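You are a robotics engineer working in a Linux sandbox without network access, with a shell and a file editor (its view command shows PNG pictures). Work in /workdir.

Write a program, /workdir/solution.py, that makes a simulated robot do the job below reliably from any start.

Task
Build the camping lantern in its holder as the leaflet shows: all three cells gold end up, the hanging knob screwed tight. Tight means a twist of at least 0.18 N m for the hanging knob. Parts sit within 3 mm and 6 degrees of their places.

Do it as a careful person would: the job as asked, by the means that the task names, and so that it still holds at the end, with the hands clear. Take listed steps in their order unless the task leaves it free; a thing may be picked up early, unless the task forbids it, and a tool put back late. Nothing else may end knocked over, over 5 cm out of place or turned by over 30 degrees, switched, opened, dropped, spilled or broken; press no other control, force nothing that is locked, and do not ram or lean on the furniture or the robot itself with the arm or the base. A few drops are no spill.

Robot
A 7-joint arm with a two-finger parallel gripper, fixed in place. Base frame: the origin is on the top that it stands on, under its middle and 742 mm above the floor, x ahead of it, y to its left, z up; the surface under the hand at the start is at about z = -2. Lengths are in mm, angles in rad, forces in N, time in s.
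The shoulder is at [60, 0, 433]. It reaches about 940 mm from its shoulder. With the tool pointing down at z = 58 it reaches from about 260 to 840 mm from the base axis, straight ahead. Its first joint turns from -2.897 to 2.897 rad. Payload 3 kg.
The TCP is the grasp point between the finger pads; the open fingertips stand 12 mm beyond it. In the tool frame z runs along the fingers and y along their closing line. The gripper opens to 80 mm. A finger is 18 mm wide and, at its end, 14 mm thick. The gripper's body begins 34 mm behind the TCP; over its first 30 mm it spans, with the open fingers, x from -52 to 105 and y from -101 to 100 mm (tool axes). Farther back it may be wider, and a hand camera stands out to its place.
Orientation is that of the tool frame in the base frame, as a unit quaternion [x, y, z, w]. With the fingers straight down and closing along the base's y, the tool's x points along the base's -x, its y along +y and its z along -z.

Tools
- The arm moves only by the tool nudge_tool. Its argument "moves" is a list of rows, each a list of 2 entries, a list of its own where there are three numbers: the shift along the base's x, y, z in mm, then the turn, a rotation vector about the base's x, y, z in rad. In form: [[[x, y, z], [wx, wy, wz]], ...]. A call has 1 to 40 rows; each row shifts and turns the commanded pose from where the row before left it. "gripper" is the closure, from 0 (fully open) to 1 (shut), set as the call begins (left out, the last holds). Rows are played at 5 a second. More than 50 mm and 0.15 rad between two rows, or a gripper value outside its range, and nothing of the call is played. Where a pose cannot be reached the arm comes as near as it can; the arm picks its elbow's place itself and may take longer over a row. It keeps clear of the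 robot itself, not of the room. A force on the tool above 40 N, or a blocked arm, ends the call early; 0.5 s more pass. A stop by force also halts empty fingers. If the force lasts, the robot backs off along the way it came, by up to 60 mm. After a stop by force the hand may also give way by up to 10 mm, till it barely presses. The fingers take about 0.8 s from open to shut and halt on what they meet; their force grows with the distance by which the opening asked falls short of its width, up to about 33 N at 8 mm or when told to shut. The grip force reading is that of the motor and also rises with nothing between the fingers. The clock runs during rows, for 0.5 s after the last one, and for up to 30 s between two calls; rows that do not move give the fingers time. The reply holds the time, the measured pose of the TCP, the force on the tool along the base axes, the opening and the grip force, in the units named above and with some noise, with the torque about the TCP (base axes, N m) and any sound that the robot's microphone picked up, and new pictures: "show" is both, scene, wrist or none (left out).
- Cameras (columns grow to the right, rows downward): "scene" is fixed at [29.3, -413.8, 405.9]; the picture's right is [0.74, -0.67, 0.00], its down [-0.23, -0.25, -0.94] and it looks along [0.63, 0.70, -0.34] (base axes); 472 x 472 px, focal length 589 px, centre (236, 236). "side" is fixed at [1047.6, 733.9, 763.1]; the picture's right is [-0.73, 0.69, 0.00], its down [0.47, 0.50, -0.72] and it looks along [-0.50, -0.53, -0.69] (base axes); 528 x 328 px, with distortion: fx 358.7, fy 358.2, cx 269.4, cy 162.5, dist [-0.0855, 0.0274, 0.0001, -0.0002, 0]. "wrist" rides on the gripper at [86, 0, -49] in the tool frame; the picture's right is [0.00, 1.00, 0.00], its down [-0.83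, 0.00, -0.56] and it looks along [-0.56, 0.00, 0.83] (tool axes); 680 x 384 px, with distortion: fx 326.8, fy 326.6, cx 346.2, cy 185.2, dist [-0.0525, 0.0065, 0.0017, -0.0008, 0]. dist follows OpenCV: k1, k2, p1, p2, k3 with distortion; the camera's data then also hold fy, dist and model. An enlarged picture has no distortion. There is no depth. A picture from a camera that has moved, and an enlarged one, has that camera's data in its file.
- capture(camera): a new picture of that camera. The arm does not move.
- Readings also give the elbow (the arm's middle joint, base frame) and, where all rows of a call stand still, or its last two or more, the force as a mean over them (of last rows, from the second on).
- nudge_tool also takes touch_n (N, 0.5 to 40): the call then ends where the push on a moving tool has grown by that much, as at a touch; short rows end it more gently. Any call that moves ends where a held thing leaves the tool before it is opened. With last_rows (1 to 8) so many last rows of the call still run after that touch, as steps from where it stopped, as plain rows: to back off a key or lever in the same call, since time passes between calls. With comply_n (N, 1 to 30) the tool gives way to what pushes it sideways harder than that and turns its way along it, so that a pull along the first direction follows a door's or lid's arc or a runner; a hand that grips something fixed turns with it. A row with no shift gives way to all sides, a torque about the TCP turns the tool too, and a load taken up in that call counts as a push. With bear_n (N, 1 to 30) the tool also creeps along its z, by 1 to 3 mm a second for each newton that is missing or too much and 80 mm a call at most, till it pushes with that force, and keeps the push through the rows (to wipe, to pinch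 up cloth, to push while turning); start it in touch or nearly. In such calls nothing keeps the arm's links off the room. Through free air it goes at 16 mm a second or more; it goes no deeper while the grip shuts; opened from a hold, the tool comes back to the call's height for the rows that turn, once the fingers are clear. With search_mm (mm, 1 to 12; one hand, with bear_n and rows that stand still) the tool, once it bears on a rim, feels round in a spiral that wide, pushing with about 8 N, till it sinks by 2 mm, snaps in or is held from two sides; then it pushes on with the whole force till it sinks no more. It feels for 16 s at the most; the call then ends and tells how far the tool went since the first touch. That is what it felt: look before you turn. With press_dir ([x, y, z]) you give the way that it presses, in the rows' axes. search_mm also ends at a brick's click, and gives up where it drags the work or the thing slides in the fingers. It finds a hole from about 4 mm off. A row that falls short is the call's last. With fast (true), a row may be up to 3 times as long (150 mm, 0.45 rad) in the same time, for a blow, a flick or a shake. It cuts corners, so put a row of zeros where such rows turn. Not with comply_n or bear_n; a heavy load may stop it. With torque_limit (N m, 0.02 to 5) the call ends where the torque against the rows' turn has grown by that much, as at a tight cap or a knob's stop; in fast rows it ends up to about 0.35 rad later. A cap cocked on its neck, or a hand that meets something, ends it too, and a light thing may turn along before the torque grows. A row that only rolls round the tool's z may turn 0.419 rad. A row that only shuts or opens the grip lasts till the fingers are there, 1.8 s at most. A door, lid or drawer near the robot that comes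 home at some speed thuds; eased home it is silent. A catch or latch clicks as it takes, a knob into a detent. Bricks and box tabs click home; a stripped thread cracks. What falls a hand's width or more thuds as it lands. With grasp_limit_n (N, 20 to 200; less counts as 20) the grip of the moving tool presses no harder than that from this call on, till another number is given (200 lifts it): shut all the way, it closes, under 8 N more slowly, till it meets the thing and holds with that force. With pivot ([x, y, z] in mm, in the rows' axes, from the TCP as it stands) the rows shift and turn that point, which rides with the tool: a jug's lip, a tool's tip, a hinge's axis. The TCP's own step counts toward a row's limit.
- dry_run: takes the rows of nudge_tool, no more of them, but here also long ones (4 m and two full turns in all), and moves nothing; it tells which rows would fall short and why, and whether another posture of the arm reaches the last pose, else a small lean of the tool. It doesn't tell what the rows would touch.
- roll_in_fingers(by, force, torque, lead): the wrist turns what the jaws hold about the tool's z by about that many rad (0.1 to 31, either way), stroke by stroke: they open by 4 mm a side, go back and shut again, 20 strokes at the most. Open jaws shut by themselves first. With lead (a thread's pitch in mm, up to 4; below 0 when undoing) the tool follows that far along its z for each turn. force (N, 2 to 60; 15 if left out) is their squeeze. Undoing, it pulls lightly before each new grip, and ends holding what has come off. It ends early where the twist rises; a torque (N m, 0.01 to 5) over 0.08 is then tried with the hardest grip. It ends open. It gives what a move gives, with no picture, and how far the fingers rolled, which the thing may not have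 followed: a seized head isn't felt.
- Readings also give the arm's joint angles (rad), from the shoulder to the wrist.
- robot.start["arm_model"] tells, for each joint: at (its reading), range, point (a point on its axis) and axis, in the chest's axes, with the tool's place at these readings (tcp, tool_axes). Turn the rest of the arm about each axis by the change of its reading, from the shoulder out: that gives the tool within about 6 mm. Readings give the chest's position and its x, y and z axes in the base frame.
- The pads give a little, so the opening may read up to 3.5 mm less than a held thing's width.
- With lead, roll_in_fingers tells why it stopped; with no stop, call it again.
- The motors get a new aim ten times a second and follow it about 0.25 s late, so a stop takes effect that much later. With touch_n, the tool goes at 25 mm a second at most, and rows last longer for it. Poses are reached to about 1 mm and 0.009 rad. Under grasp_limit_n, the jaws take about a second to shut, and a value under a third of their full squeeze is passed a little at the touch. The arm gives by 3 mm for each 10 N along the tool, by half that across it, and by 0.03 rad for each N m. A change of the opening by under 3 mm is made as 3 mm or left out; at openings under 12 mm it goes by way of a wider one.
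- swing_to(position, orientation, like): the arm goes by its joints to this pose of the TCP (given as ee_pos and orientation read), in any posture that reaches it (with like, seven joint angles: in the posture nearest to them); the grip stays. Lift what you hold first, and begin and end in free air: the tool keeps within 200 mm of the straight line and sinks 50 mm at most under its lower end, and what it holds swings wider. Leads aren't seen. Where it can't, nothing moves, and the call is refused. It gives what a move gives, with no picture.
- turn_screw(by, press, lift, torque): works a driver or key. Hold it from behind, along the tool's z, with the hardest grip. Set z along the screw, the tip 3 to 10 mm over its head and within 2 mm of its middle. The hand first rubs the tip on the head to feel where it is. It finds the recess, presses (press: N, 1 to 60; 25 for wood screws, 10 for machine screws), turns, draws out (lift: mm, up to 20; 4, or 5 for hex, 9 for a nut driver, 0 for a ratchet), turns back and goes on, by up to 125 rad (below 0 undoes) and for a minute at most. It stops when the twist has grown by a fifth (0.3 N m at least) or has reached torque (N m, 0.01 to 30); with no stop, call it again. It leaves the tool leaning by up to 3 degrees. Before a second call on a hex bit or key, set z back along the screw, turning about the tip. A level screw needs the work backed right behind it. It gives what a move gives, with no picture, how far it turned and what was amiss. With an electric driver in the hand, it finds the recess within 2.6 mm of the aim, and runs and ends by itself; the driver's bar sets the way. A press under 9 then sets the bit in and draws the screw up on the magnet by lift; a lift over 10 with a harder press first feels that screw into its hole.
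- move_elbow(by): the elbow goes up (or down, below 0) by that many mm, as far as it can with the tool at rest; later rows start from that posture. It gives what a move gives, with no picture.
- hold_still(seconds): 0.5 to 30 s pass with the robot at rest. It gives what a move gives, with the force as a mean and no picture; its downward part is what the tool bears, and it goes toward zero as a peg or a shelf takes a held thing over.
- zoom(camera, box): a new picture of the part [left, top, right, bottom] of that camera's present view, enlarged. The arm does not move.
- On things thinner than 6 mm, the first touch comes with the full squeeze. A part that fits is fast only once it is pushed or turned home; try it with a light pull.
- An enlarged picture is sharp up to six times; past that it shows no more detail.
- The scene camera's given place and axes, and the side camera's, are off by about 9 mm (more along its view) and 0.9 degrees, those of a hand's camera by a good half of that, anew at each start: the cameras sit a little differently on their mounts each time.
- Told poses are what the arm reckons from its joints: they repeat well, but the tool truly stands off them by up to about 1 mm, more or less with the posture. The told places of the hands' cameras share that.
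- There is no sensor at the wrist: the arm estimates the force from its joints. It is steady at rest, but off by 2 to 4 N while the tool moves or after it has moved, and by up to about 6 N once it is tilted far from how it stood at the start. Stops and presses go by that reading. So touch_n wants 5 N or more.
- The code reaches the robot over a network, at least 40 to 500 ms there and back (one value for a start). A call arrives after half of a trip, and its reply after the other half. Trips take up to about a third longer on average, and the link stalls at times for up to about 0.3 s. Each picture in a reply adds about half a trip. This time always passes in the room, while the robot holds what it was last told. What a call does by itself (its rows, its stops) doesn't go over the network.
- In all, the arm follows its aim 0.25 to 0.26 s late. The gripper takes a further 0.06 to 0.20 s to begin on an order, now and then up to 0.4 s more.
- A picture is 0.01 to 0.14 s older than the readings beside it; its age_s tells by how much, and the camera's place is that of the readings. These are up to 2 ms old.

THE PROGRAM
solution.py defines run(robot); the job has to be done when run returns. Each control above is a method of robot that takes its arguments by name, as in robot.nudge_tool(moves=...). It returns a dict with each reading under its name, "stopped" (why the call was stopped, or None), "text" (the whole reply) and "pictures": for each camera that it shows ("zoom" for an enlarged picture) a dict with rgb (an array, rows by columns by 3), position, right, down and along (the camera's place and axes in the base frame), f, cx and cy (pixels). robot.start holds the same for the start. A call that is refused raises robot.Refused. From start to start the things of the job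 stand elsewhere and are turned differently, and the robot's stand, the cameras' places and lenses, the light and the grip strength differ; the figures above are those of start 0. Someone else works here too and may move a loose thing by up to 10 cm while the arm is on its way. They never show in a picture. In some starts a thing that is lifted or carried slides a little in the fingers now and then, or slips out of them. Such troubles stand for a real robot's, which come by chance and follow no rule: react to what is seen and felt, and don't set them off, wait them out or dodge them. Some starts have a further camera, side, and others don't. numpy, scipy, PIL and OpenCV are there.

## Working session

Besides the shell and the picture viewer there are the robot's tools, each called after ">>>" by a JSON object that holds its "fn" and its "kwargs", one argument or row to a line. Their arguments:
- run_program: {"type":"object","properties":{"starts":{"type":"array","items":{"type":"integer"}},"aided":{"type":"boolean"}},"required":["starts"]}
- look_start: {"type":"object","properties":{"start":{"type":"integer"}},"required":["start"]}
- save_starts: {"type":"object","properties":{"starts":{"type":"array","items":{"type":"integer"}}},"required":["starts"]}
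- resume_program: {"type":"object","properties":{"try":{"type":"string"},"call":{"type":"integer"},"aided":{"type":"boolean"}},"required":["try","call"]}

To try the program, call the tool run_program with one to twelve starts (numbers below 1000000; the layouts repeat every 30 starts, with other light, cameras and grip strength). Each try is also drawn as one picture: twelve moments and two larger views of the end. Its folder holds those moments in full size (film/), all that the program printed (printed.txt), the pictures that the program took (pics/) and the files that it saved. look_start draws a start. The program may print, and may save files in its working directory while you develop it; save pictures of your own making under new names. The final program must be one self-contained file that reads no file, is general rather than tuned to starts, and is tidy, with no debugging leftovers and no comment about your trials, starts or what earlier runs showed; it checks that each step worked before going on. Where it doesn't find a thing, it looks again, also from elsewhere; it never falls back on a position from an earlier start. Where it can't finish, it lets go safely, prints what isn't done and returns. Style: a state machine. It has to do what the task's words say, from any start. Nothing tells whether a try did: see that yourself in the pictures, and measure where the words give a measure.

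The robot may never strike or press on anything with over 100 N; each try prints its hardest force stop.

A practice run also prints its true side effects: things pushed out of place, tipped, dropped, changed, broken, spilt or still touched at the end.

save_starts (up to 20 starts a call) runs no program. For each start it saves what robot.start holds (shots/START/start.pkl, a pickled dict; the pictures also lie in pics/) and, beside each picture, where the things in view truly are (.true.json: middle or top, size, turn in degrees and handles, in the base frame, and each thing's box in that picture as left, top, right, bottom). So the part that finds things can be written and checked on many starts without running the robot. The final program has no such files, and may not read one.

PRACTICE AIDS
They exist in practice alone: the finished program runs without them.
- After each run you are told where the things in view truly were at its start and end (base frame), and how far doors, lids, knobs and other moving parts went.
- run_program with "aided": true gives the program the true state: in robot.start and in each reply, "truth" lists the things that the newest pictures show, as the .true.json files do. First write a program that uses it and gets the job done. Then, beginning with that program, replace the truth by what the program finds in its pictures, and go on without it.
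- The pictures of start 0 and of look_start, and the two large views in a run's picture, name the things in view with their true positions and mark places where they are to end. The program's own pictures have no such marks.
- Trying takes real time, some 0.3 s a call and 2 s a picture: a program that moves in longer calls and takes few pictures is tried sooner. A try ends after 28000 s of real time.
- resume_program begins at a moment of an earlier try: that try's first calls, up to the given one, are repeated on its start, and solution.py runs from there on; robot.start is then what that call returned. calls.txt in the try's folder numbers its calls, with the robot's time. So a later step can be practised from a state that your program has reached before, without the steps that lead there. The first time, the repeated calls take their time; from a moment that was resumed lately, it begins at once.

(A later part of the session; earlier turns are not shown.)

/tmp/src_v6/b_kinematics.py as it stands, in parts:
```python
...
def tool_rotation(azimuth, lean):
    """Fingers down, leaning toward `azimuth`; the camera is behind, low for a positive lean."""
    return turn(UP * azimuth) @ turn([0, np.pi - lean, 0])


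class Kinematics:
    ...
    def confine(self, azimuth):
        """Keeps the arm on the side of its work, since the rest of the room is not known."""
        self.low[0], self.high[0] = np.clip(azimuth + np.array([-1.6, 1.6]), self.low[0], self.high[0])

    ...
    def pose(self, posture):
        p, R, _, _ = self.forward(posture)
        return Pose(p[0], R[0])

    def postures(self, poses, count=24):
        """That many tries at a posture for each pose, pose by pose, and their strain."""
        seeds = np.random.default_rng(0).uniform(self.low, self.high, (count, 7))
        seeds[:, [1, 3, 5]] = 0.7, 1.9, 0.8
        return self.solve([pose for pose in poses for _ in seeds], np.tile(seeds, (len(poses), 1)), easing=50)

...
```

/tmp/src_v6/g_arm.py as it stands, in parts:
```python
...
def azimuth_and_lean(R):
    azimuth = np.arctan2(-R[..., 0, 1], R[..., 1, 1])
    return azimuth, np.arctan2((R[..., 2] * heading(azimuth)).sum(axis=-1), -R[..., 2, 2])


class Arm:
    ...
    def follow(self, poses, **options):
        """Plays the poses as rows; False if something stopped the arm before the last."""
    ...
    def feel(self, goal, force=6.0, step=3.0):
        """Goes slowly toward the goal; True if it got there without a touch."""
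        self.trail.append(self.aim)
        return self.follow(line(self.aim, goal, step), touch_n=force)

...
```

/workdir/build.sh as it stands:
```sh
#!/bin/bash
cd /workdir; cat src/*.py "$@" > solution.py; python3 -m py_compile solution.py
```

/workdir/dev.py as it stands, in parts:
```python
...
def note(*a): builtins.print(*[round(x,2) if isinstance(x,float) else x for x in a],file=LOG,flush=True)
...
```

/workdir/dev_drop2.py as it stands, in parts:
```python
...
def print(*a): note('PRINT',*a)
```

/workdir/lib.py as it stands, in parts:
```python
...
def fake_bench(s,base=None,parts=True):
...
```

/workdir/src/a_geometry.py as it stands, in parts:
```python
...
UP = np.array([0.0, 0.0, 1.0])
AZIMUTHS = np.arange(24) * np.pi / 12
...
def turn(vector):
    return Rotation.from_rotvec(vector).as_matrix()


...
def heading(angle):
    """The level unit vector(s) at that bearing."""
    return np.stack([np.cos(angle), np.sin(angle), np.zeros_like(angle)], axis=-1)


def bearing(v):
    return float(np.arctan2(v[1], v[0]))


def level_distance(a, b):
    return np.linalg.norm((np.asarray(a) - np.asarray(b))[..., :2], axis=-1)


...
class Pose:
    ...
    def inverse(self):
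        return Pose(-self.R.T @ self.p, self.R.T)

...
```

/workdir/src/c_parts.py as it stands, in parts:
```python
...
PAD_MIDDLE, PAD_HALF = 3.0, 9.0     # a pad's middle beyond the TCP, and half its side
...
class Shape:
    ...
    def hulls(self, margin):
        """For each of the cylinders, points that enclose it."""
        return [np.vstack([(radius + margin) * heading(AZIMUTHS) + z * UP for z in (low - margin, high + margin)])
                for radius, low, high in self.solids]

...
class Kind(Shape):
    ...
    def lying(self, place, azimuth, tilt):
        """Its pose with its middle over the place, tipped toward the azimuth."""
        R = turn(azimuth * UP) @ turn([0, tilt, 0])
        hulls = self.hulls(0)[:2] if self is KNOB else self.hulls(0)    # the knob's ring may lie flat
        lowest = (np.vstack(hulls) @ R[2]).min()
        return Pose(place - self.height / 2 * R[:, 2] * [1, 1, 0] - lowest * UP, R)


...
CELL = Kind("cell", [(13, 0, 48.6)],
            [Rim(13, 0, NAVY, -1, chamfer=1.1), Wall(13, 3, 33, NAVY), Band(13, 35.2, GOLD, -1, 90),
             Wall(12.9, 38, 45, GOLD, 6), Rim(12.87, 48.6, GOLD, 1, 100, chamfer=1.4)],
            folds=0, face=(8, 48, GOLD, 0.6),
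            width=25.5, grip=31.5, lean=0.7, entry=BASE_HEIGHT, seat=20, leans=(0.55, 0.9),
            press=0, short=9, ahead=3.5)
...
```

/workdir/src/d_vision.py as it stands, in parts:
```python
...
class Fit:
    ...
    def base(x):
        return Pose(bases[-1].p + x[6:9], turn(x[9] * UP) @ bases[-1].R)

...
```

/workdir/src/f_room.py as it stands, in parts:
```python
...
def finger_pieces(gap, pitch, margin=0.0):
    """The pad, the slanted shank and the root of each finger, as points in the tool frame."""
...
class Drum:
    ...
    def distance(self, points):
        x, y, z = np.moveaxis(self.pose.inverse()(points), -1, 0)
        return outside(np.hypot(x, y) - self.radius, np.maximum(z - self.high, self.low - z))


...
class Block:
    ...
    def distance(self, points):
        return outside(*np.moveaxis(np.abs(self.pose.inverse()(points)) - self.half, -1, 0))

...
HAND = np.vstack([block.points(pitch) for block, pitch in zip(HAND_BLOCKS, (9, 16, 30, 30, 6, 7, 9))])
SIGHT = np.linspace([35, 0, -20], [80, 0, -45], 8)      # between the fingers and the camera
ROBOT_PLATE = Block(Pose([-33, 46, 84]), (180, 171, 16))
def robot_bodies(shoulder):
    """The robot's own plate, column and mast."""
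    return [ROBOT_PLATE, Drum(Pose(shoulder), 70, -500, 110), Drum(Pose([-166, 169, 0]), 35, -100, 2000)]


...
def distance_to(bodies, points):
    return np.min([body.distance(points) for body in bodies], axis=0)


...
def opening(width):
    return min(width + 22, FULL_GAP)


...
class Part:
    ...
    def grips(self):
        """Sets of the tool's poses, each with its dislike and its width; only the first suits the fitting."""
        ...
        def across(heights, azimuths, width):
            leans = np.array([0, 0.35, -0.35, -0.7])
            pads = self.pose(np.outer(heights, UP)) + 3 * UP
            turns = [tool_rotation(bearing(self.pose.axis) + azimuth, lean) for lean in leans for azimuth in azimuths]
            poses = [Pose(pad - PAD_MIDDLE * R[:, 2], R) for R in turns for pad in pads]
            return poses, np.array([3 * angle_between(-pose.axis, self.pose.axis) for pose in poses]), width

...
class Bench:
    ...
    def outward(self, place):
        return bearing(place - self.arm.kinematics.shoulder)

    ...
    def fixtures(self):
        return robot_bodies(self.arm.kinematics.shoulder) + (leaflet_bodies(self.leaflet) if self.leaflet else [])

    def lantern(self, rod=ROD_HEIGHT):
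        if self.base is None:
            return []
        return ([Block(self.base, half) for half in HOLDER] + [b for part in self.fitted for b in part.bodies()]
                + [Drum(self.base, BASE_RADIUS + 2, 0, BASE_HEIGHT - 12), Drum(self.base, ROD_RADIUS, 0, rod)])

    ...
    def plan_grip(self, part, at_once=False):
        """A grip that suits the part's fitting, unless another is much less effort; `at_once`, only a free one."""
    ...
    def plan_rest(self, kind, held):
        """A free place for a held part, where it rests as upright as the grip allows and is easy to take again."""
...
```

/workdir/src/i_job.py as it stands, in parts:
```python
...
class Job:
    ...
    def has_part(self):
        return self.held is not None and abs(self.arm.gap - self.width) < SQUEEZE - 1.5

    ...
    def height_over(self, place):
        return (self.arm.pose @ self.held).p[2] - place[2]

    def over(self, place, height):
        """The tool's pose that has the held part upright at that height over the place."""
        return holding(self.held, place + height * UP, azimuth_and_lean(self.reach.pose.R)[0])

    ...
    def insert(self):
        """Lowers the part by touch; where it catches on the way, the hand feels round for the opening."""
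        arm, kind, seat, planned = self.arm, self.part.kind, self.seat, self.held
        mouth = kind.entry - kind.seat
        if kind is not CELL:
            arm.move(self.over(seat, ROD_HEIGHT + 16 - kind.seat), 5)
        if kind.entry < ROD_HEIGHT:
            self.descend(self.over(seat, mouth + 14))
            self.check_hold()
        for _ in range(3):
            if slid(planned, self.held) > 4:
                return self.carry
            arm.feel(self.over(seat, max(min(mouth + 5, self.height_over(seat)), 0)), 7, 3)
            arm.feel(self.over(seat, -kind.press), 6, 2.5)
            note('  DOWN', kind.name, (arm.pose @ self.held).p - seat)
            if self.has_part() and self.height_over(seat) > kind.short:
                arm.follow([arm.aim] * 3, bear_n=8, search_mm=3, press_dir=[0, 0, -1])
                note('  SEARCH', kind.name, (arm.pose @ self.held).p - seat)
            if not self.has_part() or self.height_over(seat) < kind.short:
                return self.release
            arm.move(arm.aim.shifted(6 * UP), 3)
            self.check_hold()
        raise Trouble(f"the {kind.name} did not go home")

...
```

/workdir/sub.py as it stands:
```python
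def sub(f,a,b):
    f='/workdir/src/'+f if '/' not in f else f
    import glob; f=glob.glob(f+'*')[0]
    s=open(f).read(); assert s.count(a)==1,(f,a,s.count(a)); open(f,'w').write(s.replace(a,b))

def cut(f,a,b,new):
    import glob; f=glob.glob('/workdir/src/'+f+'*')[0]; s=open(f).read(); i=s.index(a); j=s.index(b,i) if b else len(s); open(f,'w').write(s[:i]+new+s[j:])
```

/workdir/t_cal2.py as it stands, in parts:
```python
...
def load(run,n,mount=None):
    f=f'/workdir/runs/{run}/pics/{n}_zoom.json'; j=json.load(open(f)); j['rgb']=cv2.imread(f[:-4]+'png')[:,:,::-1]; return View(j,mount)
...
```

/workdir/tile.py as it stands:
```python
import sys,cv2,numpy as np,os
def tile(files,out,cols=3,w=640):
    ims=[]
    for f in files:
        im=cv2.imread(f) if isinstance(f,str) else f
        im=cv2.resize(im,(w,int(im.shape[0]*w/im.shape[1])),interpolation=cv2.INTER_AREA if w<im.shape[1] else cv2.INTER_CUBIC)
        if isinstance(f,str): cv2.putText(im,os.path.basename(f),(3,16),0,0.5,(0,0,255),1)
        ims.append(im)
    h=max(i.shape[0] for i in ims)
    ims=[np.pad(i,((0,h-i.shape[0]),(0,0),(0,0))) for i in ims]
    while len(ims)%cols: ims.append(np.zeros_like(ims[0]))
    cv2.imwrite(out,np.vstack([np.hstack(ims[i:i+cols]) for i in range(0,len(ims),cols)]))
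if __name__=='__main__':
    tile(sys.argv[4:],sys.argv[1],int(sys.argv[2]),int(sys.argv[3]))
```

View /workdir/runs/036_start93/film.png

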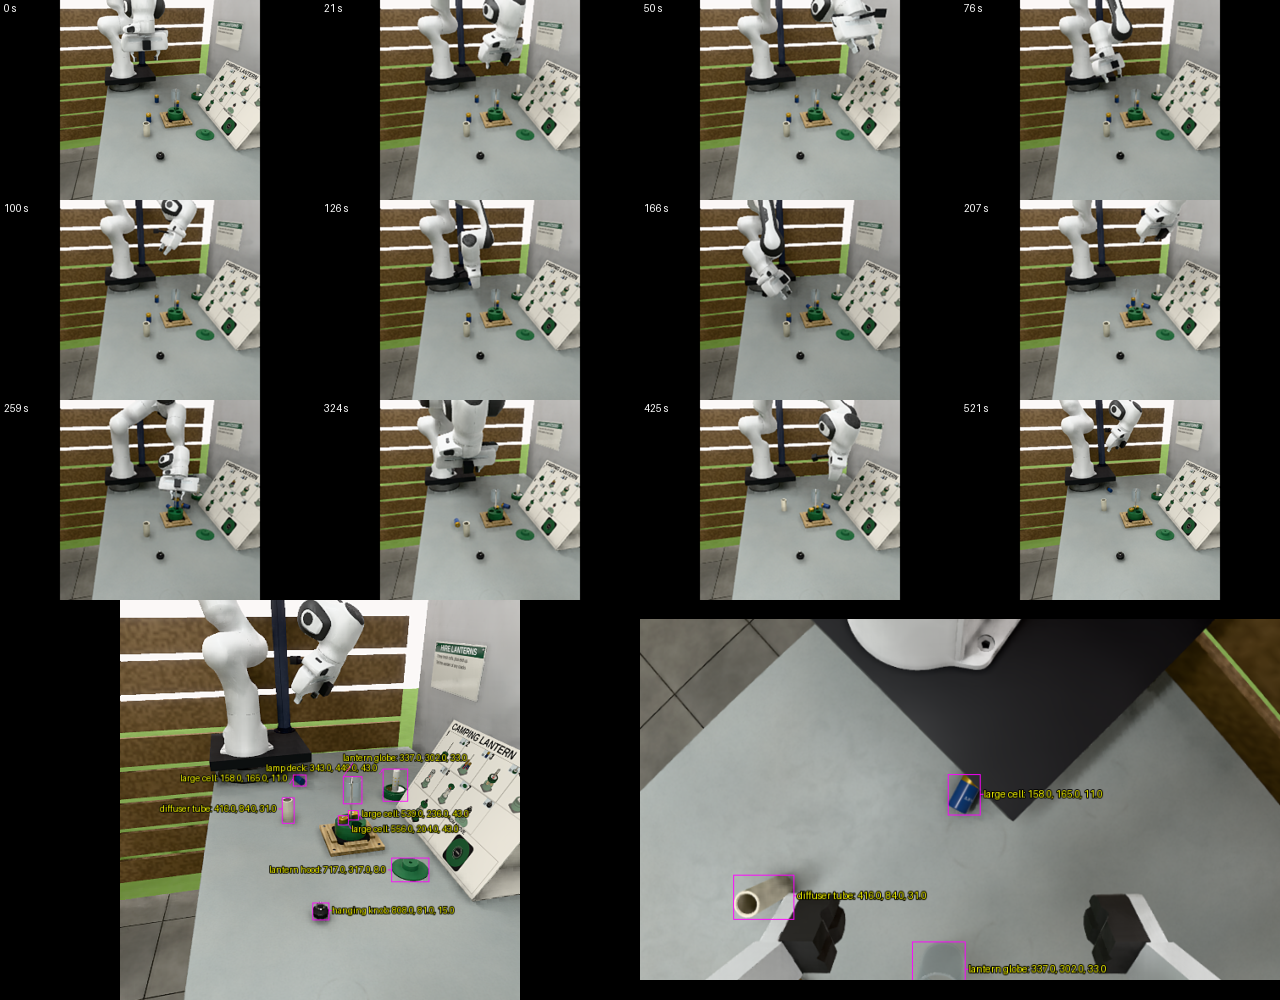

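```bash
cd /workdir; cat > t_roll.py <<'EOF'
import glob,re,numpy as np
num=lambda s:np.array([float(x) for x in s.split()])
for f in sorted(glob.glob('runs/0[23]*/log.txt')):
    r=int(f[5:8])
    if r in (25,26) or r<22: continue
    pend=None;kind=None;prev=None
    for l in open(f):
        if l.startswith('DROPPED'): pend=None;break
        m=re.match(r'GRIP ([a-z ]+) \[',l)
        if m: kind=m[1]
        m=re.match(r'   #\d+ (\w+).* t(\d+) \[([^\]]*)\]',l)
        if m:
            if 'held thing left' in l: pend=(m[1],num(m[3]),kind,prev)
            prev=num(m[3])
        m=re.match(r'FOUND ([a-z ]+) \[([^\]]*)\] ([\d.]+)',l)
        if m and pend and m[1]==pend[2]:
            p=num(m[2]); print(f[5:-8],pend[0],pend[2],'z%.0f'%pend[1][2],'moved %.0f'%np.hypot(*(pend[1]-pend[3])[:2]),'-> dist %.0f'%np.hypot(*(p-pend[1])[:2]),'tilt',m[3]); pend=None
    if pend: print(f[5:-8],pend[0],pend[2],'z%.0f'%pend[1][2],'NOT FOUND')
EOF
python3 t_roll.py | sort -k2,3; cat lib.py | head -60; grep -E "FOUND|GRIP|CHOOSE|SETDOWN|LEAFLET|CAL" runs/036_start93/log.txt | tail -22 | cut -c1-170
```

```text
023_start31 nudge cell z150 moved 2 -> dist 5 tilt 0.0
024_start40 nudge cell z135 moved 18 -> dist 139 tilt 1.57
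024_start45 nudge cell z100 moved 3 -> dist 5 tilt 1.57
024_start52 nudge cell z123 moved 0 -> dist 348 tilt 1.57
032_start67 nudge cell z152 moved 1 -> dist 41 tilt 1.57
036_start86 nudge cell z127 moved 0 -> dist 9 tilt 1.57
024_start45 nudge diffuser tube z171 moved 1 -> dist 32 tilt 1.57
024_start39 nudge globe z125 moved 0 -> dist 0 tilt 0.0
024_start39 nudge globe z156 moved 1 -> dist 104 tilt 1.57
024_start39 nudge globe z95 moved 1 -> dist 87 tilt 1.57
024_start41 nudge globe z146 moved 1 -> dist 22 tilt 0.0
024_start39 nudge hanging knob z100 moved 1 -> dist 0 tilt 0.0
023_start38 nudge lamp deck z171 moved 1 -> dist 14 tilt 0.0
036_start88 nudge lamp deck z148 moved 2 -> dist 10 tilt 0.0
036_start94 nudge lamp deck z172 moved 2 -> dist 38 tilt 0.0
024_start39 swing cell z150 moved 131 -> dist 154 tilt 1.57
024_start41 swing cell z194 moved 149 -> dist 197 tilt 1.57
024_start51 swing cell z194 moved 2 -> dist 55 tilt 0.0
032_start63 swing cell z153 NOT FOUND
036_start86 swing cell z132 moved 111 -> dist 56 tilt 0.0
036_start86 swing cell z140 moved 32 -> dist 160 tilt 1.57
036_start93 swing cell z154 moved 57 -> dist 61 tilt 1.57
036_start93 swing cell z189 moved 2 -> dist 79 tilt 1.57
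036_start93 swing cell z252 moved 40 -> dist 308 tilt 1.57
024_start40 swing globe z289 moved 2 -> dist 110 tilt 1.57
import os; os.environ['OMP_NUM_THREADS']='1'; os.environ['OPENBLAS_NUM_THREADS']='1'
import pickle,json,glob,re,sys,time
for f in sorted(glob.glob('/workdir/src/*.py')): exec(compile(open(f).read(),f,'exec'))
from tile import tile
np.set_printoptions(suppress=True,precision=2,linewidth=200,legacy='1.25')
def unpack(p,mount=None):
    v=View(p,mount); v.clear=p['clear'].copy(); return v
NAMES={'large cell':CELL,'lamp deck':DECK,'diffuser tube':DIFFUSER,'lantern globe':GLOBE,'lantern hood':HOOD,'hanging knob':KNOB}
def draw(im,v,shape,pose,c=(0,0,255)):
    P=shape.outline((pose.inverse()@v.pose).p)[0]; uv=v.project(pose(P))
    for u in uv[v.shows(uv)]: cv2.circle(im,tuple(np.round(u*16).astype(int).tolist()),10,c,-1,cv2.LINE_AA,4)
    return im
def bgr(v): return v.rgb[:,:,::-1].astype(np.uint8).copy()

def things(s):
    th={}
    for f in glob.glob(f'/workdir/shots/{s%30}/pics/*.true.json'):
        for t in json.load(open(f))['things']: th[(t['name'],tuple(t['centre']))]=t
    return list(th.values())

class FA: pass
def fake_bench(s,base=None,parts=True):
    S=pickle.load(open(f'/workdir/shots/{s%30}/start.pkl','rb')); a=FA(); a.kinematics=Kinematics(S); a.joints=np.array(S['joint angles']); a.failed=[]; a.gap=50; B=Bench(a); T=things(s)
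    b=[t for t in T if t['name']=='lantern base']
    if base is not None: B.base=base
    elif b: b=b[0]; B.base=Pose([*b['centre'][:2],b['foot_top_z'][1]-175],turn(UP*np.radians(b['yaw'])))
    else:
        return None
    z=B.table
    for t in T:
        if parts and t['name'] in NAMES: B.loose.append(Part(NAMES[t['name']],Pose([*t['centre'][:2],z])))
        if 'leaflet' in t['name']: B.leaflet=Pose([*t['centre'][:2],z],turn(UP*np.radians(t['yaw'])))
    return B
def run_views(run,wide=True):
    D=pickle.load(open(f'/workdir/runs/{run}/data.pkl','rb')); mount=Pose(*D['mount']); out=[]
    for f in sorted(glob.glob(f'/workdir/runs/{run}/pics/*_zoom.json')):
        j=json.load(open(f)); im=cv2.imread(f[:-4]+'png')[:,:,::-1]
        if wide and j['f']/im.shape[1]>0.6: continue
        j['rgb']=im; v=View(j,mount); v.name=os.path.basename(f)[:3]; out.append(v)
    return D,out
CHOOSE cell [(2.8, 0), (1.2, 0), (8.7, 1)] 3.82 0
GRIP cell [544.16  86.39  -2.61] [1.05 0.7 ] 1.19 [ 0.05  0.39  0.04  2.4   1.74  0.55 -2.6 ]
FOUND cell [471.75 340.21  10.39] 1.57
FOUND cell [400.23 264.36  -2.61] 0.0
CHOOSE cell [(11.0, 0), (10.5, 0), (2.6, 0)] 4.08 0
GRIP cell [400.23 264.95  -2.61] [2.09 0.7 ] 2.59 [ 0.42  0.36  0.06  2.46  1.15  0.76 -2.66]
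CHOOSE cell [(8.8, 0), (11.1, 0)] 2.47 0
GRIP cell [422.99 223.56  10.39] [ 0.2  -0.35] 8.71 [0.5  0.45 0.02 2.34 0.16 0.69 0.18]
SETDOWN cell [543.67  25.23  21.9 ] 6.75
CHOOSE cell [(11.1, 0), (0.2, 1)] 2.25 0
GRIP diffuser tube [653.51  55.8   -2.61] [-0.  0.] 0.13 [ 0.09  0.54  0.01  2.04 -0.01  0.57  0.1 ]
SETDOWN diffuser tube [416.27  83.39  70.16] 0.56
CHOOSE cell [(11.0, 0), (0.3, 0)] 2.3 0
GRIP cell [532.95  24.59  10.39] [-0.   -0.87] 0.21 [0.03 0.93 0.   1.48 0.03 1.6  0.03]
CHOOSE cell [(10.9, 0)] 2.02 0
GRIP cell [472.37 339.88  10.39] [-2.46  0.  ] 11.12 [ 0.66  0.47  0.02  2.38 -0.04  0.29 -3.1 ]
SETDOWN cell [571.82  54.86  21.46] 2.24
FOUND cell [181.44 173.16  10.39] 1.57
CHOOSE cell [(inf, 0)] 2.22 0
CHOOSE cell [(inf, 0)] 2.29 0
CHOOSE cell [(inf, 0)] 2.29 0
CHOOSE cell [(inf, 0)] 2.29 0
```

```bash
cd /workdir; python3 - <<'EOF'
from sub import *
sub('i_','''            arm.feel(self.over(seat, -kind.press), 6, 2.5)
            note('  DOWN', kind.name, (arm.pose @ self.held).p - seat)
            if self.has_part() and self.height_over(seat) > kind.short:
                arm.follow([arm.aim] * 3, bear_n=8, search_mm=3, press_dir=[0, 0, -1])
                note('  SEARCH', kind.name, (arm.pose @ self.held).p - seat)
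            if not self.has_part() or self.height_over(seat) < kind.short:
                return self.release
''','''            for searching in (False, False, True):
                if searching:
                    arm.follow([arm.aim] * 3, bear_n=8, search_mm=3, press_dir=[0, 0, -1])
                else:
                    arm.feel(self.over(seat, -kind.press), 6, 2.5)
                note('  SEARCH' if searching else '  DOWN', kind.name, (arm.pose @ self.held).p - seat)
                if not self.has_part() or self.height_over(seat) < kind.short:
                    return self.release
''')
EOF
grep -h -B2 -A0 "SEARCH" runs/036_*/log.txt | grep -v '^--' | sed 's/{[^}]*}//; s/the tool went since the first touch//' | cut -c1-190
cat > t_plate.py <<'EOF'
from lib import *
B=fake_bench(93,parts=False); K=B.arm.kinematics
print(K.low,K.high)
K.confine(B.outward(B.base.p))
part=Part(CELL,CELL.lying(np.array([158,165,B.table]),np.arctan2(165-173.16,158-181.44),np.pi/2))
bodies=B.lantern()+B.fixtures()
for poses,dis,w in part.grips():
    hand=np.vstack([HAND,SIGHT,*finger_pieces(opening(w),6)]); H=np.array([p(hand) for p in poses])
    room=distance_to(bodies,H).min(axis=1); low=H[...,2].min(axis=1)-B.table
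    q,c=K.postures(poses); c=c.reshape(len(poses),-1).min(axis=1)
    for p,r,l,cc in zip(poses,room,low,c):
        if r>0 and l>2.5: print(w,p.p,np.array(azimuth_and_lean(p.R)),'room %.0f low %.1f strain %.1f'%(r,l,cc))
EOF
python3 t_plate.py
```

```text
  DOWN cell [-0.23 -0.34 31.43]
   #136 nudge 3  t214 [239.2 581.3  68.1] F [ 0.7 -0.8  3.3] g 25.1  : [1.2, -3.1, 0.0] | stopped in row 3: it sank and bears again, or is held from two sides
  SEARCH cell [ 0.75 -2.52  1.09]
  DOWN cell [ 0.51  0.51 32.65]
   #167 nudge 3  t265 [280.5 571.7  68.4] F [-0.6 -1.4  1.4] g 25.1  : [-1.0, -1.4, -32.5] | stopped in row 3: it sank and bears again, or is held from two sides
  SEARCH cell [-0.59 -1.29 -0.35]
  DOWN cell [ 0.41  0.4  31.2 ]
   #130 nudge 3  t193 [453.9  86.5  68. ] F [ 3.6 -1.1  0.6] g 25.1  : [-0.4, -1.3, 0.1] | stopped in row 3: it sank and bears again, or is held from two sides
  SEARCH cell [-0.04 -1.18 -0.07]
  DOWN cell [-0.1  -0.38 31.05]
   #167 nudge 3  t266 [472.8 128.1  68.2] F [1.9 1.3 1.8] g 24.8  : [-1.1, 0.5, 0.0]
  SEARCH cell [-0.69 -0.09  2.36]
  DOWN diffuser tube [-0.13 -0.07  2.21]
   #427 nudge 3  t748 [545.  223.9 138.6] F [ 1.4 -4.3 10.8] g 28.4  : [-1.2, 1.0, -0.7]
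  SEARCH diffuser tube [-0.45  1.48  1.41]
  DOWN cell [ 0.24  0.05 30.72]
   #100 nudge 3  t152 [459.9 382.5  65. ] F [0.3 3.6 1.2] g 24.9  : [0.4, -2.5, 0.1] | stops so far: 1, the hardest at 40 N | stopped in row 3: the force on the tool passed its limit at 40 N
  SEARCH cell [ 0.6  -2.22 -0.22]
  DOWN cell [ 0.35 -1.07 11.1 ]
   #141 nudge 3  t269 [595.9 189.2  65.2] F [ 0.8 -0.2  0.5] g 25.1  : [-1.7, -0.4, 0.2] | stopped in row 3: it sank and bears again, or is held from two sides
  SEARCH cell [-0.24 -0.53  2.25]
  DOWN cell [ 0.92  0.45 32.85]
   #173 nudge 3  t338 [628.6 218.2  64.9] F [-0.3 -0.1 -1.8] g 25.1  : [-0.3, -1.5, 0.1] | stopped in row 3: it sank and bears again, or is held from two sides
  SEARCH cell [-0.21 -1.13  2.53]
  DOWN hood [ 0.34 -0.22 11.97]
   #299 nudge 3  t610 [603.  215.5 161.9] F [ 1.  -3.2  8. ] g 34.4  : [-1.1, 0.2, -0.7]
  SEARCH hood [-0.53 -0.17 -0.54]
  DOWN cell [-0.03 -0.33 31.73]
   #124 nudge 3  t186 [509.  121.6  66.9] F [ 0.2 -1.8  0.3] g 25.1  : [1.0, 2.2, 0.1] | stops so far: 1, the hardest at 54 N | stopped in row 3: the force on the tool passed its limit at 54
  SEARCH cell [1.17 1.88 2.31]
  DOWN cell [-0.04  0.64 31.07]
   #258 nudge 3  t412 [558.2 197.9  66.8] F [ 0.5  3.9 -1.3] g 25.2  : [-2.0, -1.7, 0.2] | stopped in row 3: it sank and bears again, or is held from two sides
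  SEARCH cell [-1.34 -0.76  2.89]
  DOWN cell [-0.11  0.42 31.  ]
   #119 nudge 3  t185 [563.3 200.7  67. ] F [1.7 1.9 1.8] g 25.1  : [-0.1, -0.3, 0.0] | stops so far: 1, the hardest at 40 N | stopped in row 3: the force on the tool passed its limit at 40 
  SEARCH cell [ 0.    0.09 -1.4 ]
  DOWN cell [-0.75  0.98 31.45]
   #155 nudge 3  t245 [578.  157.7  68. ] F [-0.1 -0.5  0.9] g 25.1  : [0.1, -1.0, -32.1] | stops so far: 1, the hardest at 40 N | stopped in row 3: it sank and bears again, or is held from 
  SEARCH cell [-0.97 -0.18 -1.12]
  DOWN cell [ 0.32 -1.34 31.45]
   #187 nudge 3  t311 [607.7 188.2  67.7] F [-0.7 -1.4  7.3] g 25.1  : [-0.9, -1.8, -0.5] | stops so far: 1, the hardest at 40 N
  SEARCH cell [-1.12 -2.43 -0.4 ]
  DOWN cell [-0.4   0.03 32.1 ]
   #134 nudge 3  t221 [ 544.  -191.1   67.5] F [ 1.4  2.  -0.8] g 25.1  : [-1.3, 0.2, -30.3] | stopped in row 3: it sank and bears again, or is held from two sides
  SEARCH cell [-1.3   0.33  1.7 ]
  DOWN cell [-0.47  0.26 31.16]
   #167 nudge 3  t279 [ 532.7 -233.7   67.6] F [-0.2 -0.8  1.8] g 25.1  : [-0.9, 1.0, -29.6] | stopped in row 3: it sank and bears again, or is held from two sides
  SEARCH cell [-1.11  0.69  1.85]
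[-2.81 -1.68 -1.6   0.19 -2.78 -0.53 -3.5 ] [2.05 1.68 1.6  2.95 2.78 3.07 1.93]
```

```bash
cd /workdir; nproc; cat > t_land.py <<'EOF'
from lib import *
from multiprocessing import Pool
import collections
D=[139,5,348,41,9,154,197,55,56,160,61,79,308,104,87,110,32]
def one(s):
    B=fake_bench(s)
    if B is None or B.leaflet is None: return []
    K=B.arm.kinematics; K.confine(B.outward(B.base.p)); R=np.random.default_rng(s); out=[]
    cells=[p for p in B.loose if p.kind is CELL]; B.loose=[]
    while len(out)<int(sys.argv[1]):
        c=cells[R.integers(len(cells))]; f=R.choice([0,R.random(),1],p=[.5,.3,.2])
        p=c.pose.p*(1-f)+B.base.p*f+R.choice(D)*R.uniform(.8,1.2)*heading(R.uniform(0,6.3))
        part=Part(CELL,CELL.lying(p,R.uniform(0,6.3),np.pi/2)); H=np.vstack(part.hulls(0))
        if distance_to(B.lantern()+robot_bodies(K.shoulder),H).min()<0: continue
        l=B.leaflet.inverse()(p)
        if l[1]>-110 and abs(l[0])<220 or l[1]>150: continue
        g=B.plan_grip(part)
        pl=ROBOT_PLATE.distance(np.array([p[0],p[1],84.]))
        why='ok' if g.cost<np.inf else 'under plate' if pl<-12 else 'plate' if pl<90 else 'lantern' if level_distance(p,B.base.p)<130 else 'leaflet' if l[1]>-200 and abs(l[0])<300 else 'wall' if l[1]>40 else 'reach'
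        out.append((why,s,p,part.pose.axis,pl,l))
    return out
if __name__=='__main__':
    O=sum(Pool(4).map(one,range(30)),[]); print(len(O),collections.Counter(o[0] for o in O))
    for o in sorted(O,key=lambda o:o[0]):
        if o[0] not in('ok','under plate'): print(o[0],o[1],o[2][:2].round(),o[3][:2],'plate %.0f'%o[4],'leaf',o[5][:2].round())
EOF
time python3 t_land.py 30
```

```text
2
510 Counter({'ok': 437, 'reach': 37, 'leaflet': 17, 'lantern': 8, 'plate': 6, 'under plate': 5})
lantern 9 [ 95. 579.] [-0.45  0.89] plate 362 leaf [ -84. -413.]
lantern 10 [559. 304.] [-0.5   0.86] plate 421 leaf [  59. -350.]
lantern 15 [179. 637.] [-0.14 -0.99] plate 421 leaf [   7. -210.]
lantern 17 [230. 662.] [-0.94  0.35] plate 452 leaf [-138. -327.]
lantern 23 [237. 336.] [ 0.1  -0.99] plate 149 leaf [  92. -300.]
lantern 23 [369. 345.] [0.86 0.51] plate 257 leaf [  -3. -207.]
lantern 27 [486. 179.] [0.08 1.  ] plate 339 leaf [ 127. -331.]
lantern 28 [443. 469.] [0.34 0.94] plate 388 leaf [ -67. -431.]
leaflet 1 [551. -37.] [ 0.61 -0.79] plate 404 leaf [ -59. -133.]
leaflet 1 [ 733. -256.] [-0.78 -0.62] plate 600 leaf [-280.   48.]
leaflet 1 [625. -50.] [-0.53  0.85] plate 478 leaf [-135. -134.]
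leaflet 2 [516. 668.] [ 0.51 -0.86] plate 583 leaf [-265.  -86.]
leaflet 2 [447. 678.] [-0.47 -0.88] plate 550 leaf [-231. -146.]
leaflet 6 [438. 579.] [-0.96  0.29] plate 464 leaf [224. -82.]
leaflet 9 [387. 514.] [0.17 0.99] plate 381 leaf [   6. -128.]
leaflet 10 [490. 718.] [-0.9   0.43] plate 607 leaf [226.  34.]
leaflet 15 [ 23. 586.] [0.45 0.89] plate 369 leaf [-124. -112.]
leaflet 17 [463. 800.] [0. 1.] plate 663 leaf [-264.  -87.]
leaflet 17 [378. 739.] [ 0.85 -0.53] plate 571 leaf [-208. -175.]
leaflet 19 [181. 686.] [-0.12  0.99] plate 470 leaf [-269.   65.]
leaflet 22 [  52. -377.] [-0.53 -0.85] plate 252 leaf [  91. -114.]
leaflet 23 [766. 317.] [-0.13  0.99] plate 627 leaf [-248.  106.]
leaflet 23 [421. 270.] [ 0.23 -0.97] plate 279 leaf [  18. -118.]
leaflet 23 [424. 313.] [0.02 1.  ] plate 293 leaf [ -16. -145.]
leaflet 27 [854.  -2.] [ 0.96 -0.29] plate 707 leaf [-241. -150.]
plate 2 [100. 206.] [-0.06 -1.  ] plate -11 leaf [ 354. -129.]
plate 6 [-146. -133.] [ 0.7  -0.71] plate 8 leaf [-697.  -60.]
plate 10 [158. 185.] [-0.03  1.  ] plate 11 leaf [-343. -232.]
plate 15 [170. 160.] [ 0.57 -0.82] plate 23 leaf [-389. -476.]
plate 15 [-38. 236.] [-0.98 -0.21] plate 19 leaf [-446. -262.]
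plate 25 [137. 113.] [0.16 0.99] plate -10 leaf [-315. -333.]
reach 1 [978.  91.] [-0.33  0.94] plate 831 leaf [-454. -340.]
reach 2 [444. 791.] [ 0.49 -0.87] plate 646 leaf [-318. -218.]
reach 2 [522. 771.] [-0.3  -0.95] plate 669 leaf [-351. -144.]
reach 2 [362. 795.] [-0.35  0.94] plate 616 leaf [-270. -285.]
reach 3 [ 27. 853.] [0.32 0.95] plate 636 leaf [ 233. -213.]
reach 3 [339. 846.] [-0.7  -0.71] plate 658 leaf [ 243. -525.]
reach 9 [ 208. 1014.] [0.92 0.38] plate 800 leaf [-508. -263.]
reach 9 [ -89. 1022.] [-0.71 -0.71] plate 805 leaf [-542. -558.]
reach 9 [302. 835.] [ 0.83 -0.55] plate 637 leaf [-322. -185.]
reach 9 [161. 834.] [ 0.96 -0.28] plate 617 leaf [-333. -325.]
reach 9 [233. 954.] [0.67 0.74] plate 742 leaf [-446. -243.]
reach 9 [212. 850.] [ 0. -1.] plate 636 leaf [-344. -273.]
reach 10 [776. 489.] [-0.33 -0.94] plate 685 leaf [ 341. -314.]
reach 17 [343. 965.] [-0.56  0.83] plate 773 leaf [-435. -199.]
reach 17 [-68. 906.] [0.8  0.61] plate 689 leaf [-398. -612.]
reach 17 [207. 836.] [0.97 0.25] plate 622 leaf [-313. -341.]
reach 22 [ 381. -897.] [ 0.01 -1.  ] plate 807 leaf [-341. -552.]
reach 22 [ 681. -668.] [0.04 1.  ] plate 761 leaf [ -51. -792.]
reach 22 [ 335. -829.] [0.66 0.75] plate 728 leaf [-285. -492.]
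reach 22 [ 332. -813.] [ 0.48 -0.88] plate 712 leaf [-270. -486.]
reach 24 [330. 846.] [-0.14 -0.99] plate 655 leaf [-300. -454.]
reach 24 [520. 721.] [ 0.64 -0.76] plate 627 leaf [-322. -228.]
reach 24 [261. 763.] [-0.87  0.49] plate 558 leaf [-192. -456.]
reach 24 [479. 770.] [-0.98  0.18] plate 645 leaf [-335. -290.]
reach 24 [ 133. 1030.] [-0.24  0.97] plate 813 leaf [-320. -723.]
reach 24 [426. 713.] [ 0.92 -0.39] plate 569 leaf [-257. -296.]
reach 24 [402. 737.] [ 0.63 -0.77] plate 579 leaf [-261. -330.]
reach 24 [543. 795.] [-0.11  0.99] plate 701 leaf [-395. -256.]
reach 24 [ 346. 1010.] [0.69 0.73] plate 817 leaf [-437. -545.]
reach 25 [962. 202.] [ 0.93 -0.38] plate 815 leaf [ 514. -287.]
reach 25 [926.  65.] [-0.36  0.93] plate 779 leaf [ 471. -422.]
reach 27 [1043.  149.] [-0.57 -0.82] plate 896 leaf [-430. -301.]
reach 27 [893. 344.] [0.46 0.89] plate 757 leaf [-280. -496.]
reach 27 [956. 143.] [-0.56 -0.83] plate 809 leaf [-343. -295.]
reach 28 [825. 532.] [ 0.24 -0.97] plate 747 leaf [-366. -185.]
reach 28 [815. 454.] [ 0.65 -0.76] plate 709 leaf [-301. -140.]
reach 28 [709. 533.] [-0.98 -0.18] plate 645 leaf [-291. -272.]
real	1m22.122s
user	2m31.518s
sys	0m1.668s
```

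```bash
cd /workdir; cat > t_land2.py <<'EOF'
from lib import *
import t_land,collections
from multiprocessing import Pool
old=Part.grips
def extra(self,mode):
    kind=self.kind; b=bearing(self.pose.axis)
    def across(heights, azimuths, width, leans, rolls=(0,), up=(3,)):
        pads = [p+u*UP for p in self.pose(np.outer(heights, UP)) for u in up]
        turns = [turn(r*self.pose.axis)@tool_rotation(b + azimuth, lean) for lean in leans for azimuth in azimuths for r in rolls]
        poses = [Pose(pad - PAD_MIDDLE * R[:, 2], R) for R in turns for pad in pads]
        return poses, np.zeros(len(poses)), width
    L=[0,.18,-.18,.35,-.35,.5,-.5,-.7,-.85]; h=kind.height*np.array([.15,.5,.85])
    if mode=='lean': return [across(h,AZIMUTHS[::12],kind.width,L),across([kind.height/2],AZIMUTHS[6::12],kind.height,L)]
    if mode=='roll': return [across(h,AZIMUTHS[::12],kind.width,L,(-.2,.2),(6,))]
    if mode=='yaw': return [across(h,[a+d for a in AZIMUTHS[::12] for d in(-.4,.4)],kind.width+8,L)]
    if mode=='yaw2': return [across(h[1:2],[a+d for a in AZIMUTHS[::12] for d in(-.8,.8,1.15,-1.15)],50,L)]
def one(o):
    why,s,p,ax,pl,l=o
    B=fake_bench(s); B.loose=[]; B.arm.kinematics.confine(B.outward(B.base.p)); part=Part(CELL,CELL.lying(p,bearing(ax),np.pi/2)); r=[]
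    for mode in('lean','roll','yaw','yaw2'):
        Part.grips=lambda self:extra(self,mode)
        if B.plan_grip(part).cost<np.inf: r.append(mode)
    return why,' '.join(r)
if __name__=='__main__':
    if not os.path.exists('/tmp/land.pkl'): pickle.dump(sum(Pool(2).map(t_land.one,range(30)),[]),open('/tmp/land.pkl','wb'))
    O=[o for o in pickle.load(open('/tmp/land.pkl','rb')) if o[0]!='ok']
    for k,v in sorted(collections.Counter(Pool(2).map(one,O)).items()): print(k,v)
EOF
time python3 t_land2.py 30
```

```text
('lantern', '') 2
('lantern', 'lean') 1
('lantern', 'roll yaw yaw2') 2
('lantern', 'roll yaw2') 1
('lantern', 'yaw yaw2') 2
('leaflet', '') 8
('leaflet', 'lean yaw yaw2') 1
('leaflet', 'roll') 1
('leaflet', 'roll yaw yaw2') 1
('leaflet', 'yaw') 2
('leaflet', 'yaw yaw2') 3
('leaflet', 'yaw2') 1
('plate', '') 3
('plate', 'lean yaw2') 2
('plate', 'yaw') 1
('reach', '') 29
('reach', 'lean') 1
('reach', 'lean roll yaw yaw2') 1
('reach', 'lean roll yaw2') 1
('reach', 'lean yaw') 1
('reach', 'lean yaw2') 1
('reach', 'yaw') 2
('reach', 'yaw yaw2') 1
('under plate', '') 5
real	2m59.155s
user	5m35.355s
sys	0m2.626s
```

```bash
cd /workdir; cat > t_plate.py <<'EOF'
from lib import *
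import t_land2
B=fake_bench(93,parts=False); K=B.arm.kinematics
K.confine(B.outward(B.base.p))
part=Part(CELL,CELL.lying(np.array([158,165,B.table]),np.arctan2(165-173.16,158-181.44),np.pi/2))
bodies=B.lantern()+B.fixtures()
for mode in ('lean','yaw'):
  for poses,dis,w in t_land2.extra(part,mode):
    hand=np.vstack([HAND,SIGHT,*finger_pieces(opening(w),6)]); H=np.array([p(hand) for p in poses])
    D=distance_to(bodies,H); room=D.min(axis=1); low=H[...,2].min(axis=1)-B.table
    q,c=K.postures(poses); c=c.reshape(len(poses),-1).min(axis=1)
    for p,r,l,cc,d in zip(poses,room,low,c,D):
        if r>-6 and l>2.5: print(mode,w,p.p,np.array(azimuth_and_lean(p.R)),'room %.0f low %.1f strain %.1f'%(r,l,cc),hand[d.argmin()])
EOF
python3 t_plate.py
```

```text
lean 25.5 [175.42 171.07  18.63] [-2.81  0.5 ] room -1 low 3.8 strain 0.1 [-52. -19. -45.]
lean 25.5 [175.89 171.23  18.29] [ 0.34 -0.7 ] room 1 low 3.3 strain 0.1 [ 73.57   0.   -41.43]
lean 25.5 [176.19 171.33  17.98] [ 0.34 -0.85] room 13 low 3.3 strain 0.0 [ 73.57   0.   -41.43]
lean 25.5 [160.13 165.74  17.98] [ 0.34 -0.85] room -2 low 3.3 strain 0.0 [ 67.14   0.   -37.86]
yaw 33.5 [175.5  170.5   18.63] [3.08 0.5 ] room 3 low 3.8 strain 0.4 [-52.  19. -45.]
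yaw 33.5 [175.13 171.56  18.63] [-2.41  0.5 ] room -3 low 3.8 strain 0.0 [-31. -56. -60.]
yaw 33.5 [175.13 171.56  18.63] [ 0.74 -0.5 ] room -5 low 3.8 strain 0.0 [ 73.57   0.   -41.43]
yaw 33.5 [175.99 170.47  18.29] [-0.06 -0.7 ] room -1 low 3.3 strain 0.2 [ 73.57   0.   -41.43]
yaw 33.5 [175.5  171.89  18.29] [ 0.74 -0.7 ] room 6 low 3.3 strain 0.0 [ 21.    48.78 -42.67]
yaw 33.5 [176.31 170.45  17.98] [-0.06 -0.85] room 12 low 3.3 strain 0.1 [ 73.57   0.   -41.43]
yaw 33.5 [160.25 164.85  17.98] [-0.06 -0.85] room -3 low 3.3 strain 0.1 [ 67.14   0.   -37.86]
yaw 33.5 [175.74 172.1   17.98] [ 0.74 -0.85] room 12 low 3.3 strain 0.0 [ 21.    48.78 -42.67]
yaw 33.5 [159.67 166.51  17.98] [ 0.74 -0.85] room 1 low 3.3 strain 0.0 [ 73.57   0.   -41.43]
```

```bash
cd /workdir; python3 - <<'EOF'
from sub import *
sub('f_','leans = np.array([0, 0.35, -0.35, -0.7])','leans = (0.5, 0.35, 0.18, 0, -0.18, -0.35, -0.5, -0.7, -0.85)')
EOF
cat > /tmp/t.py <<'EOF'
import sys; sys.path.insert(0,'/workdir')
from lib import *
B=fake_bench(93,parts=False); K=B.arm.kinematics; K.confine(B.outward(B.base.p))
part=Part(CELL,CELL.lying(np.array([158,165,B.table]),np.arctan2(165-173.16,158-181.44),np.pi/2))
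t=time.time(); g=B.plan_grip(part); print(g.cost,azimuth_and_lean(g.pose.R),time.time()-t)
held=g.pose.inverse()@part.pose; B.arm.gap=25; r=B.plan_rest(CELL,held); print(r.cost,r.pose.p,(r.pose@held).axis,time.time()-t)
EOF
python3 /tmp/t.py; ./build.sh dev.py dev_x.py
```

```text
13.077175617692632 (0.33500156265808245, -0.8499999999999999) 0.24484491348266602
4.751199040442116 [244.   528.17  22.98] [0. 1. 0.] 0.6003336906433105
```

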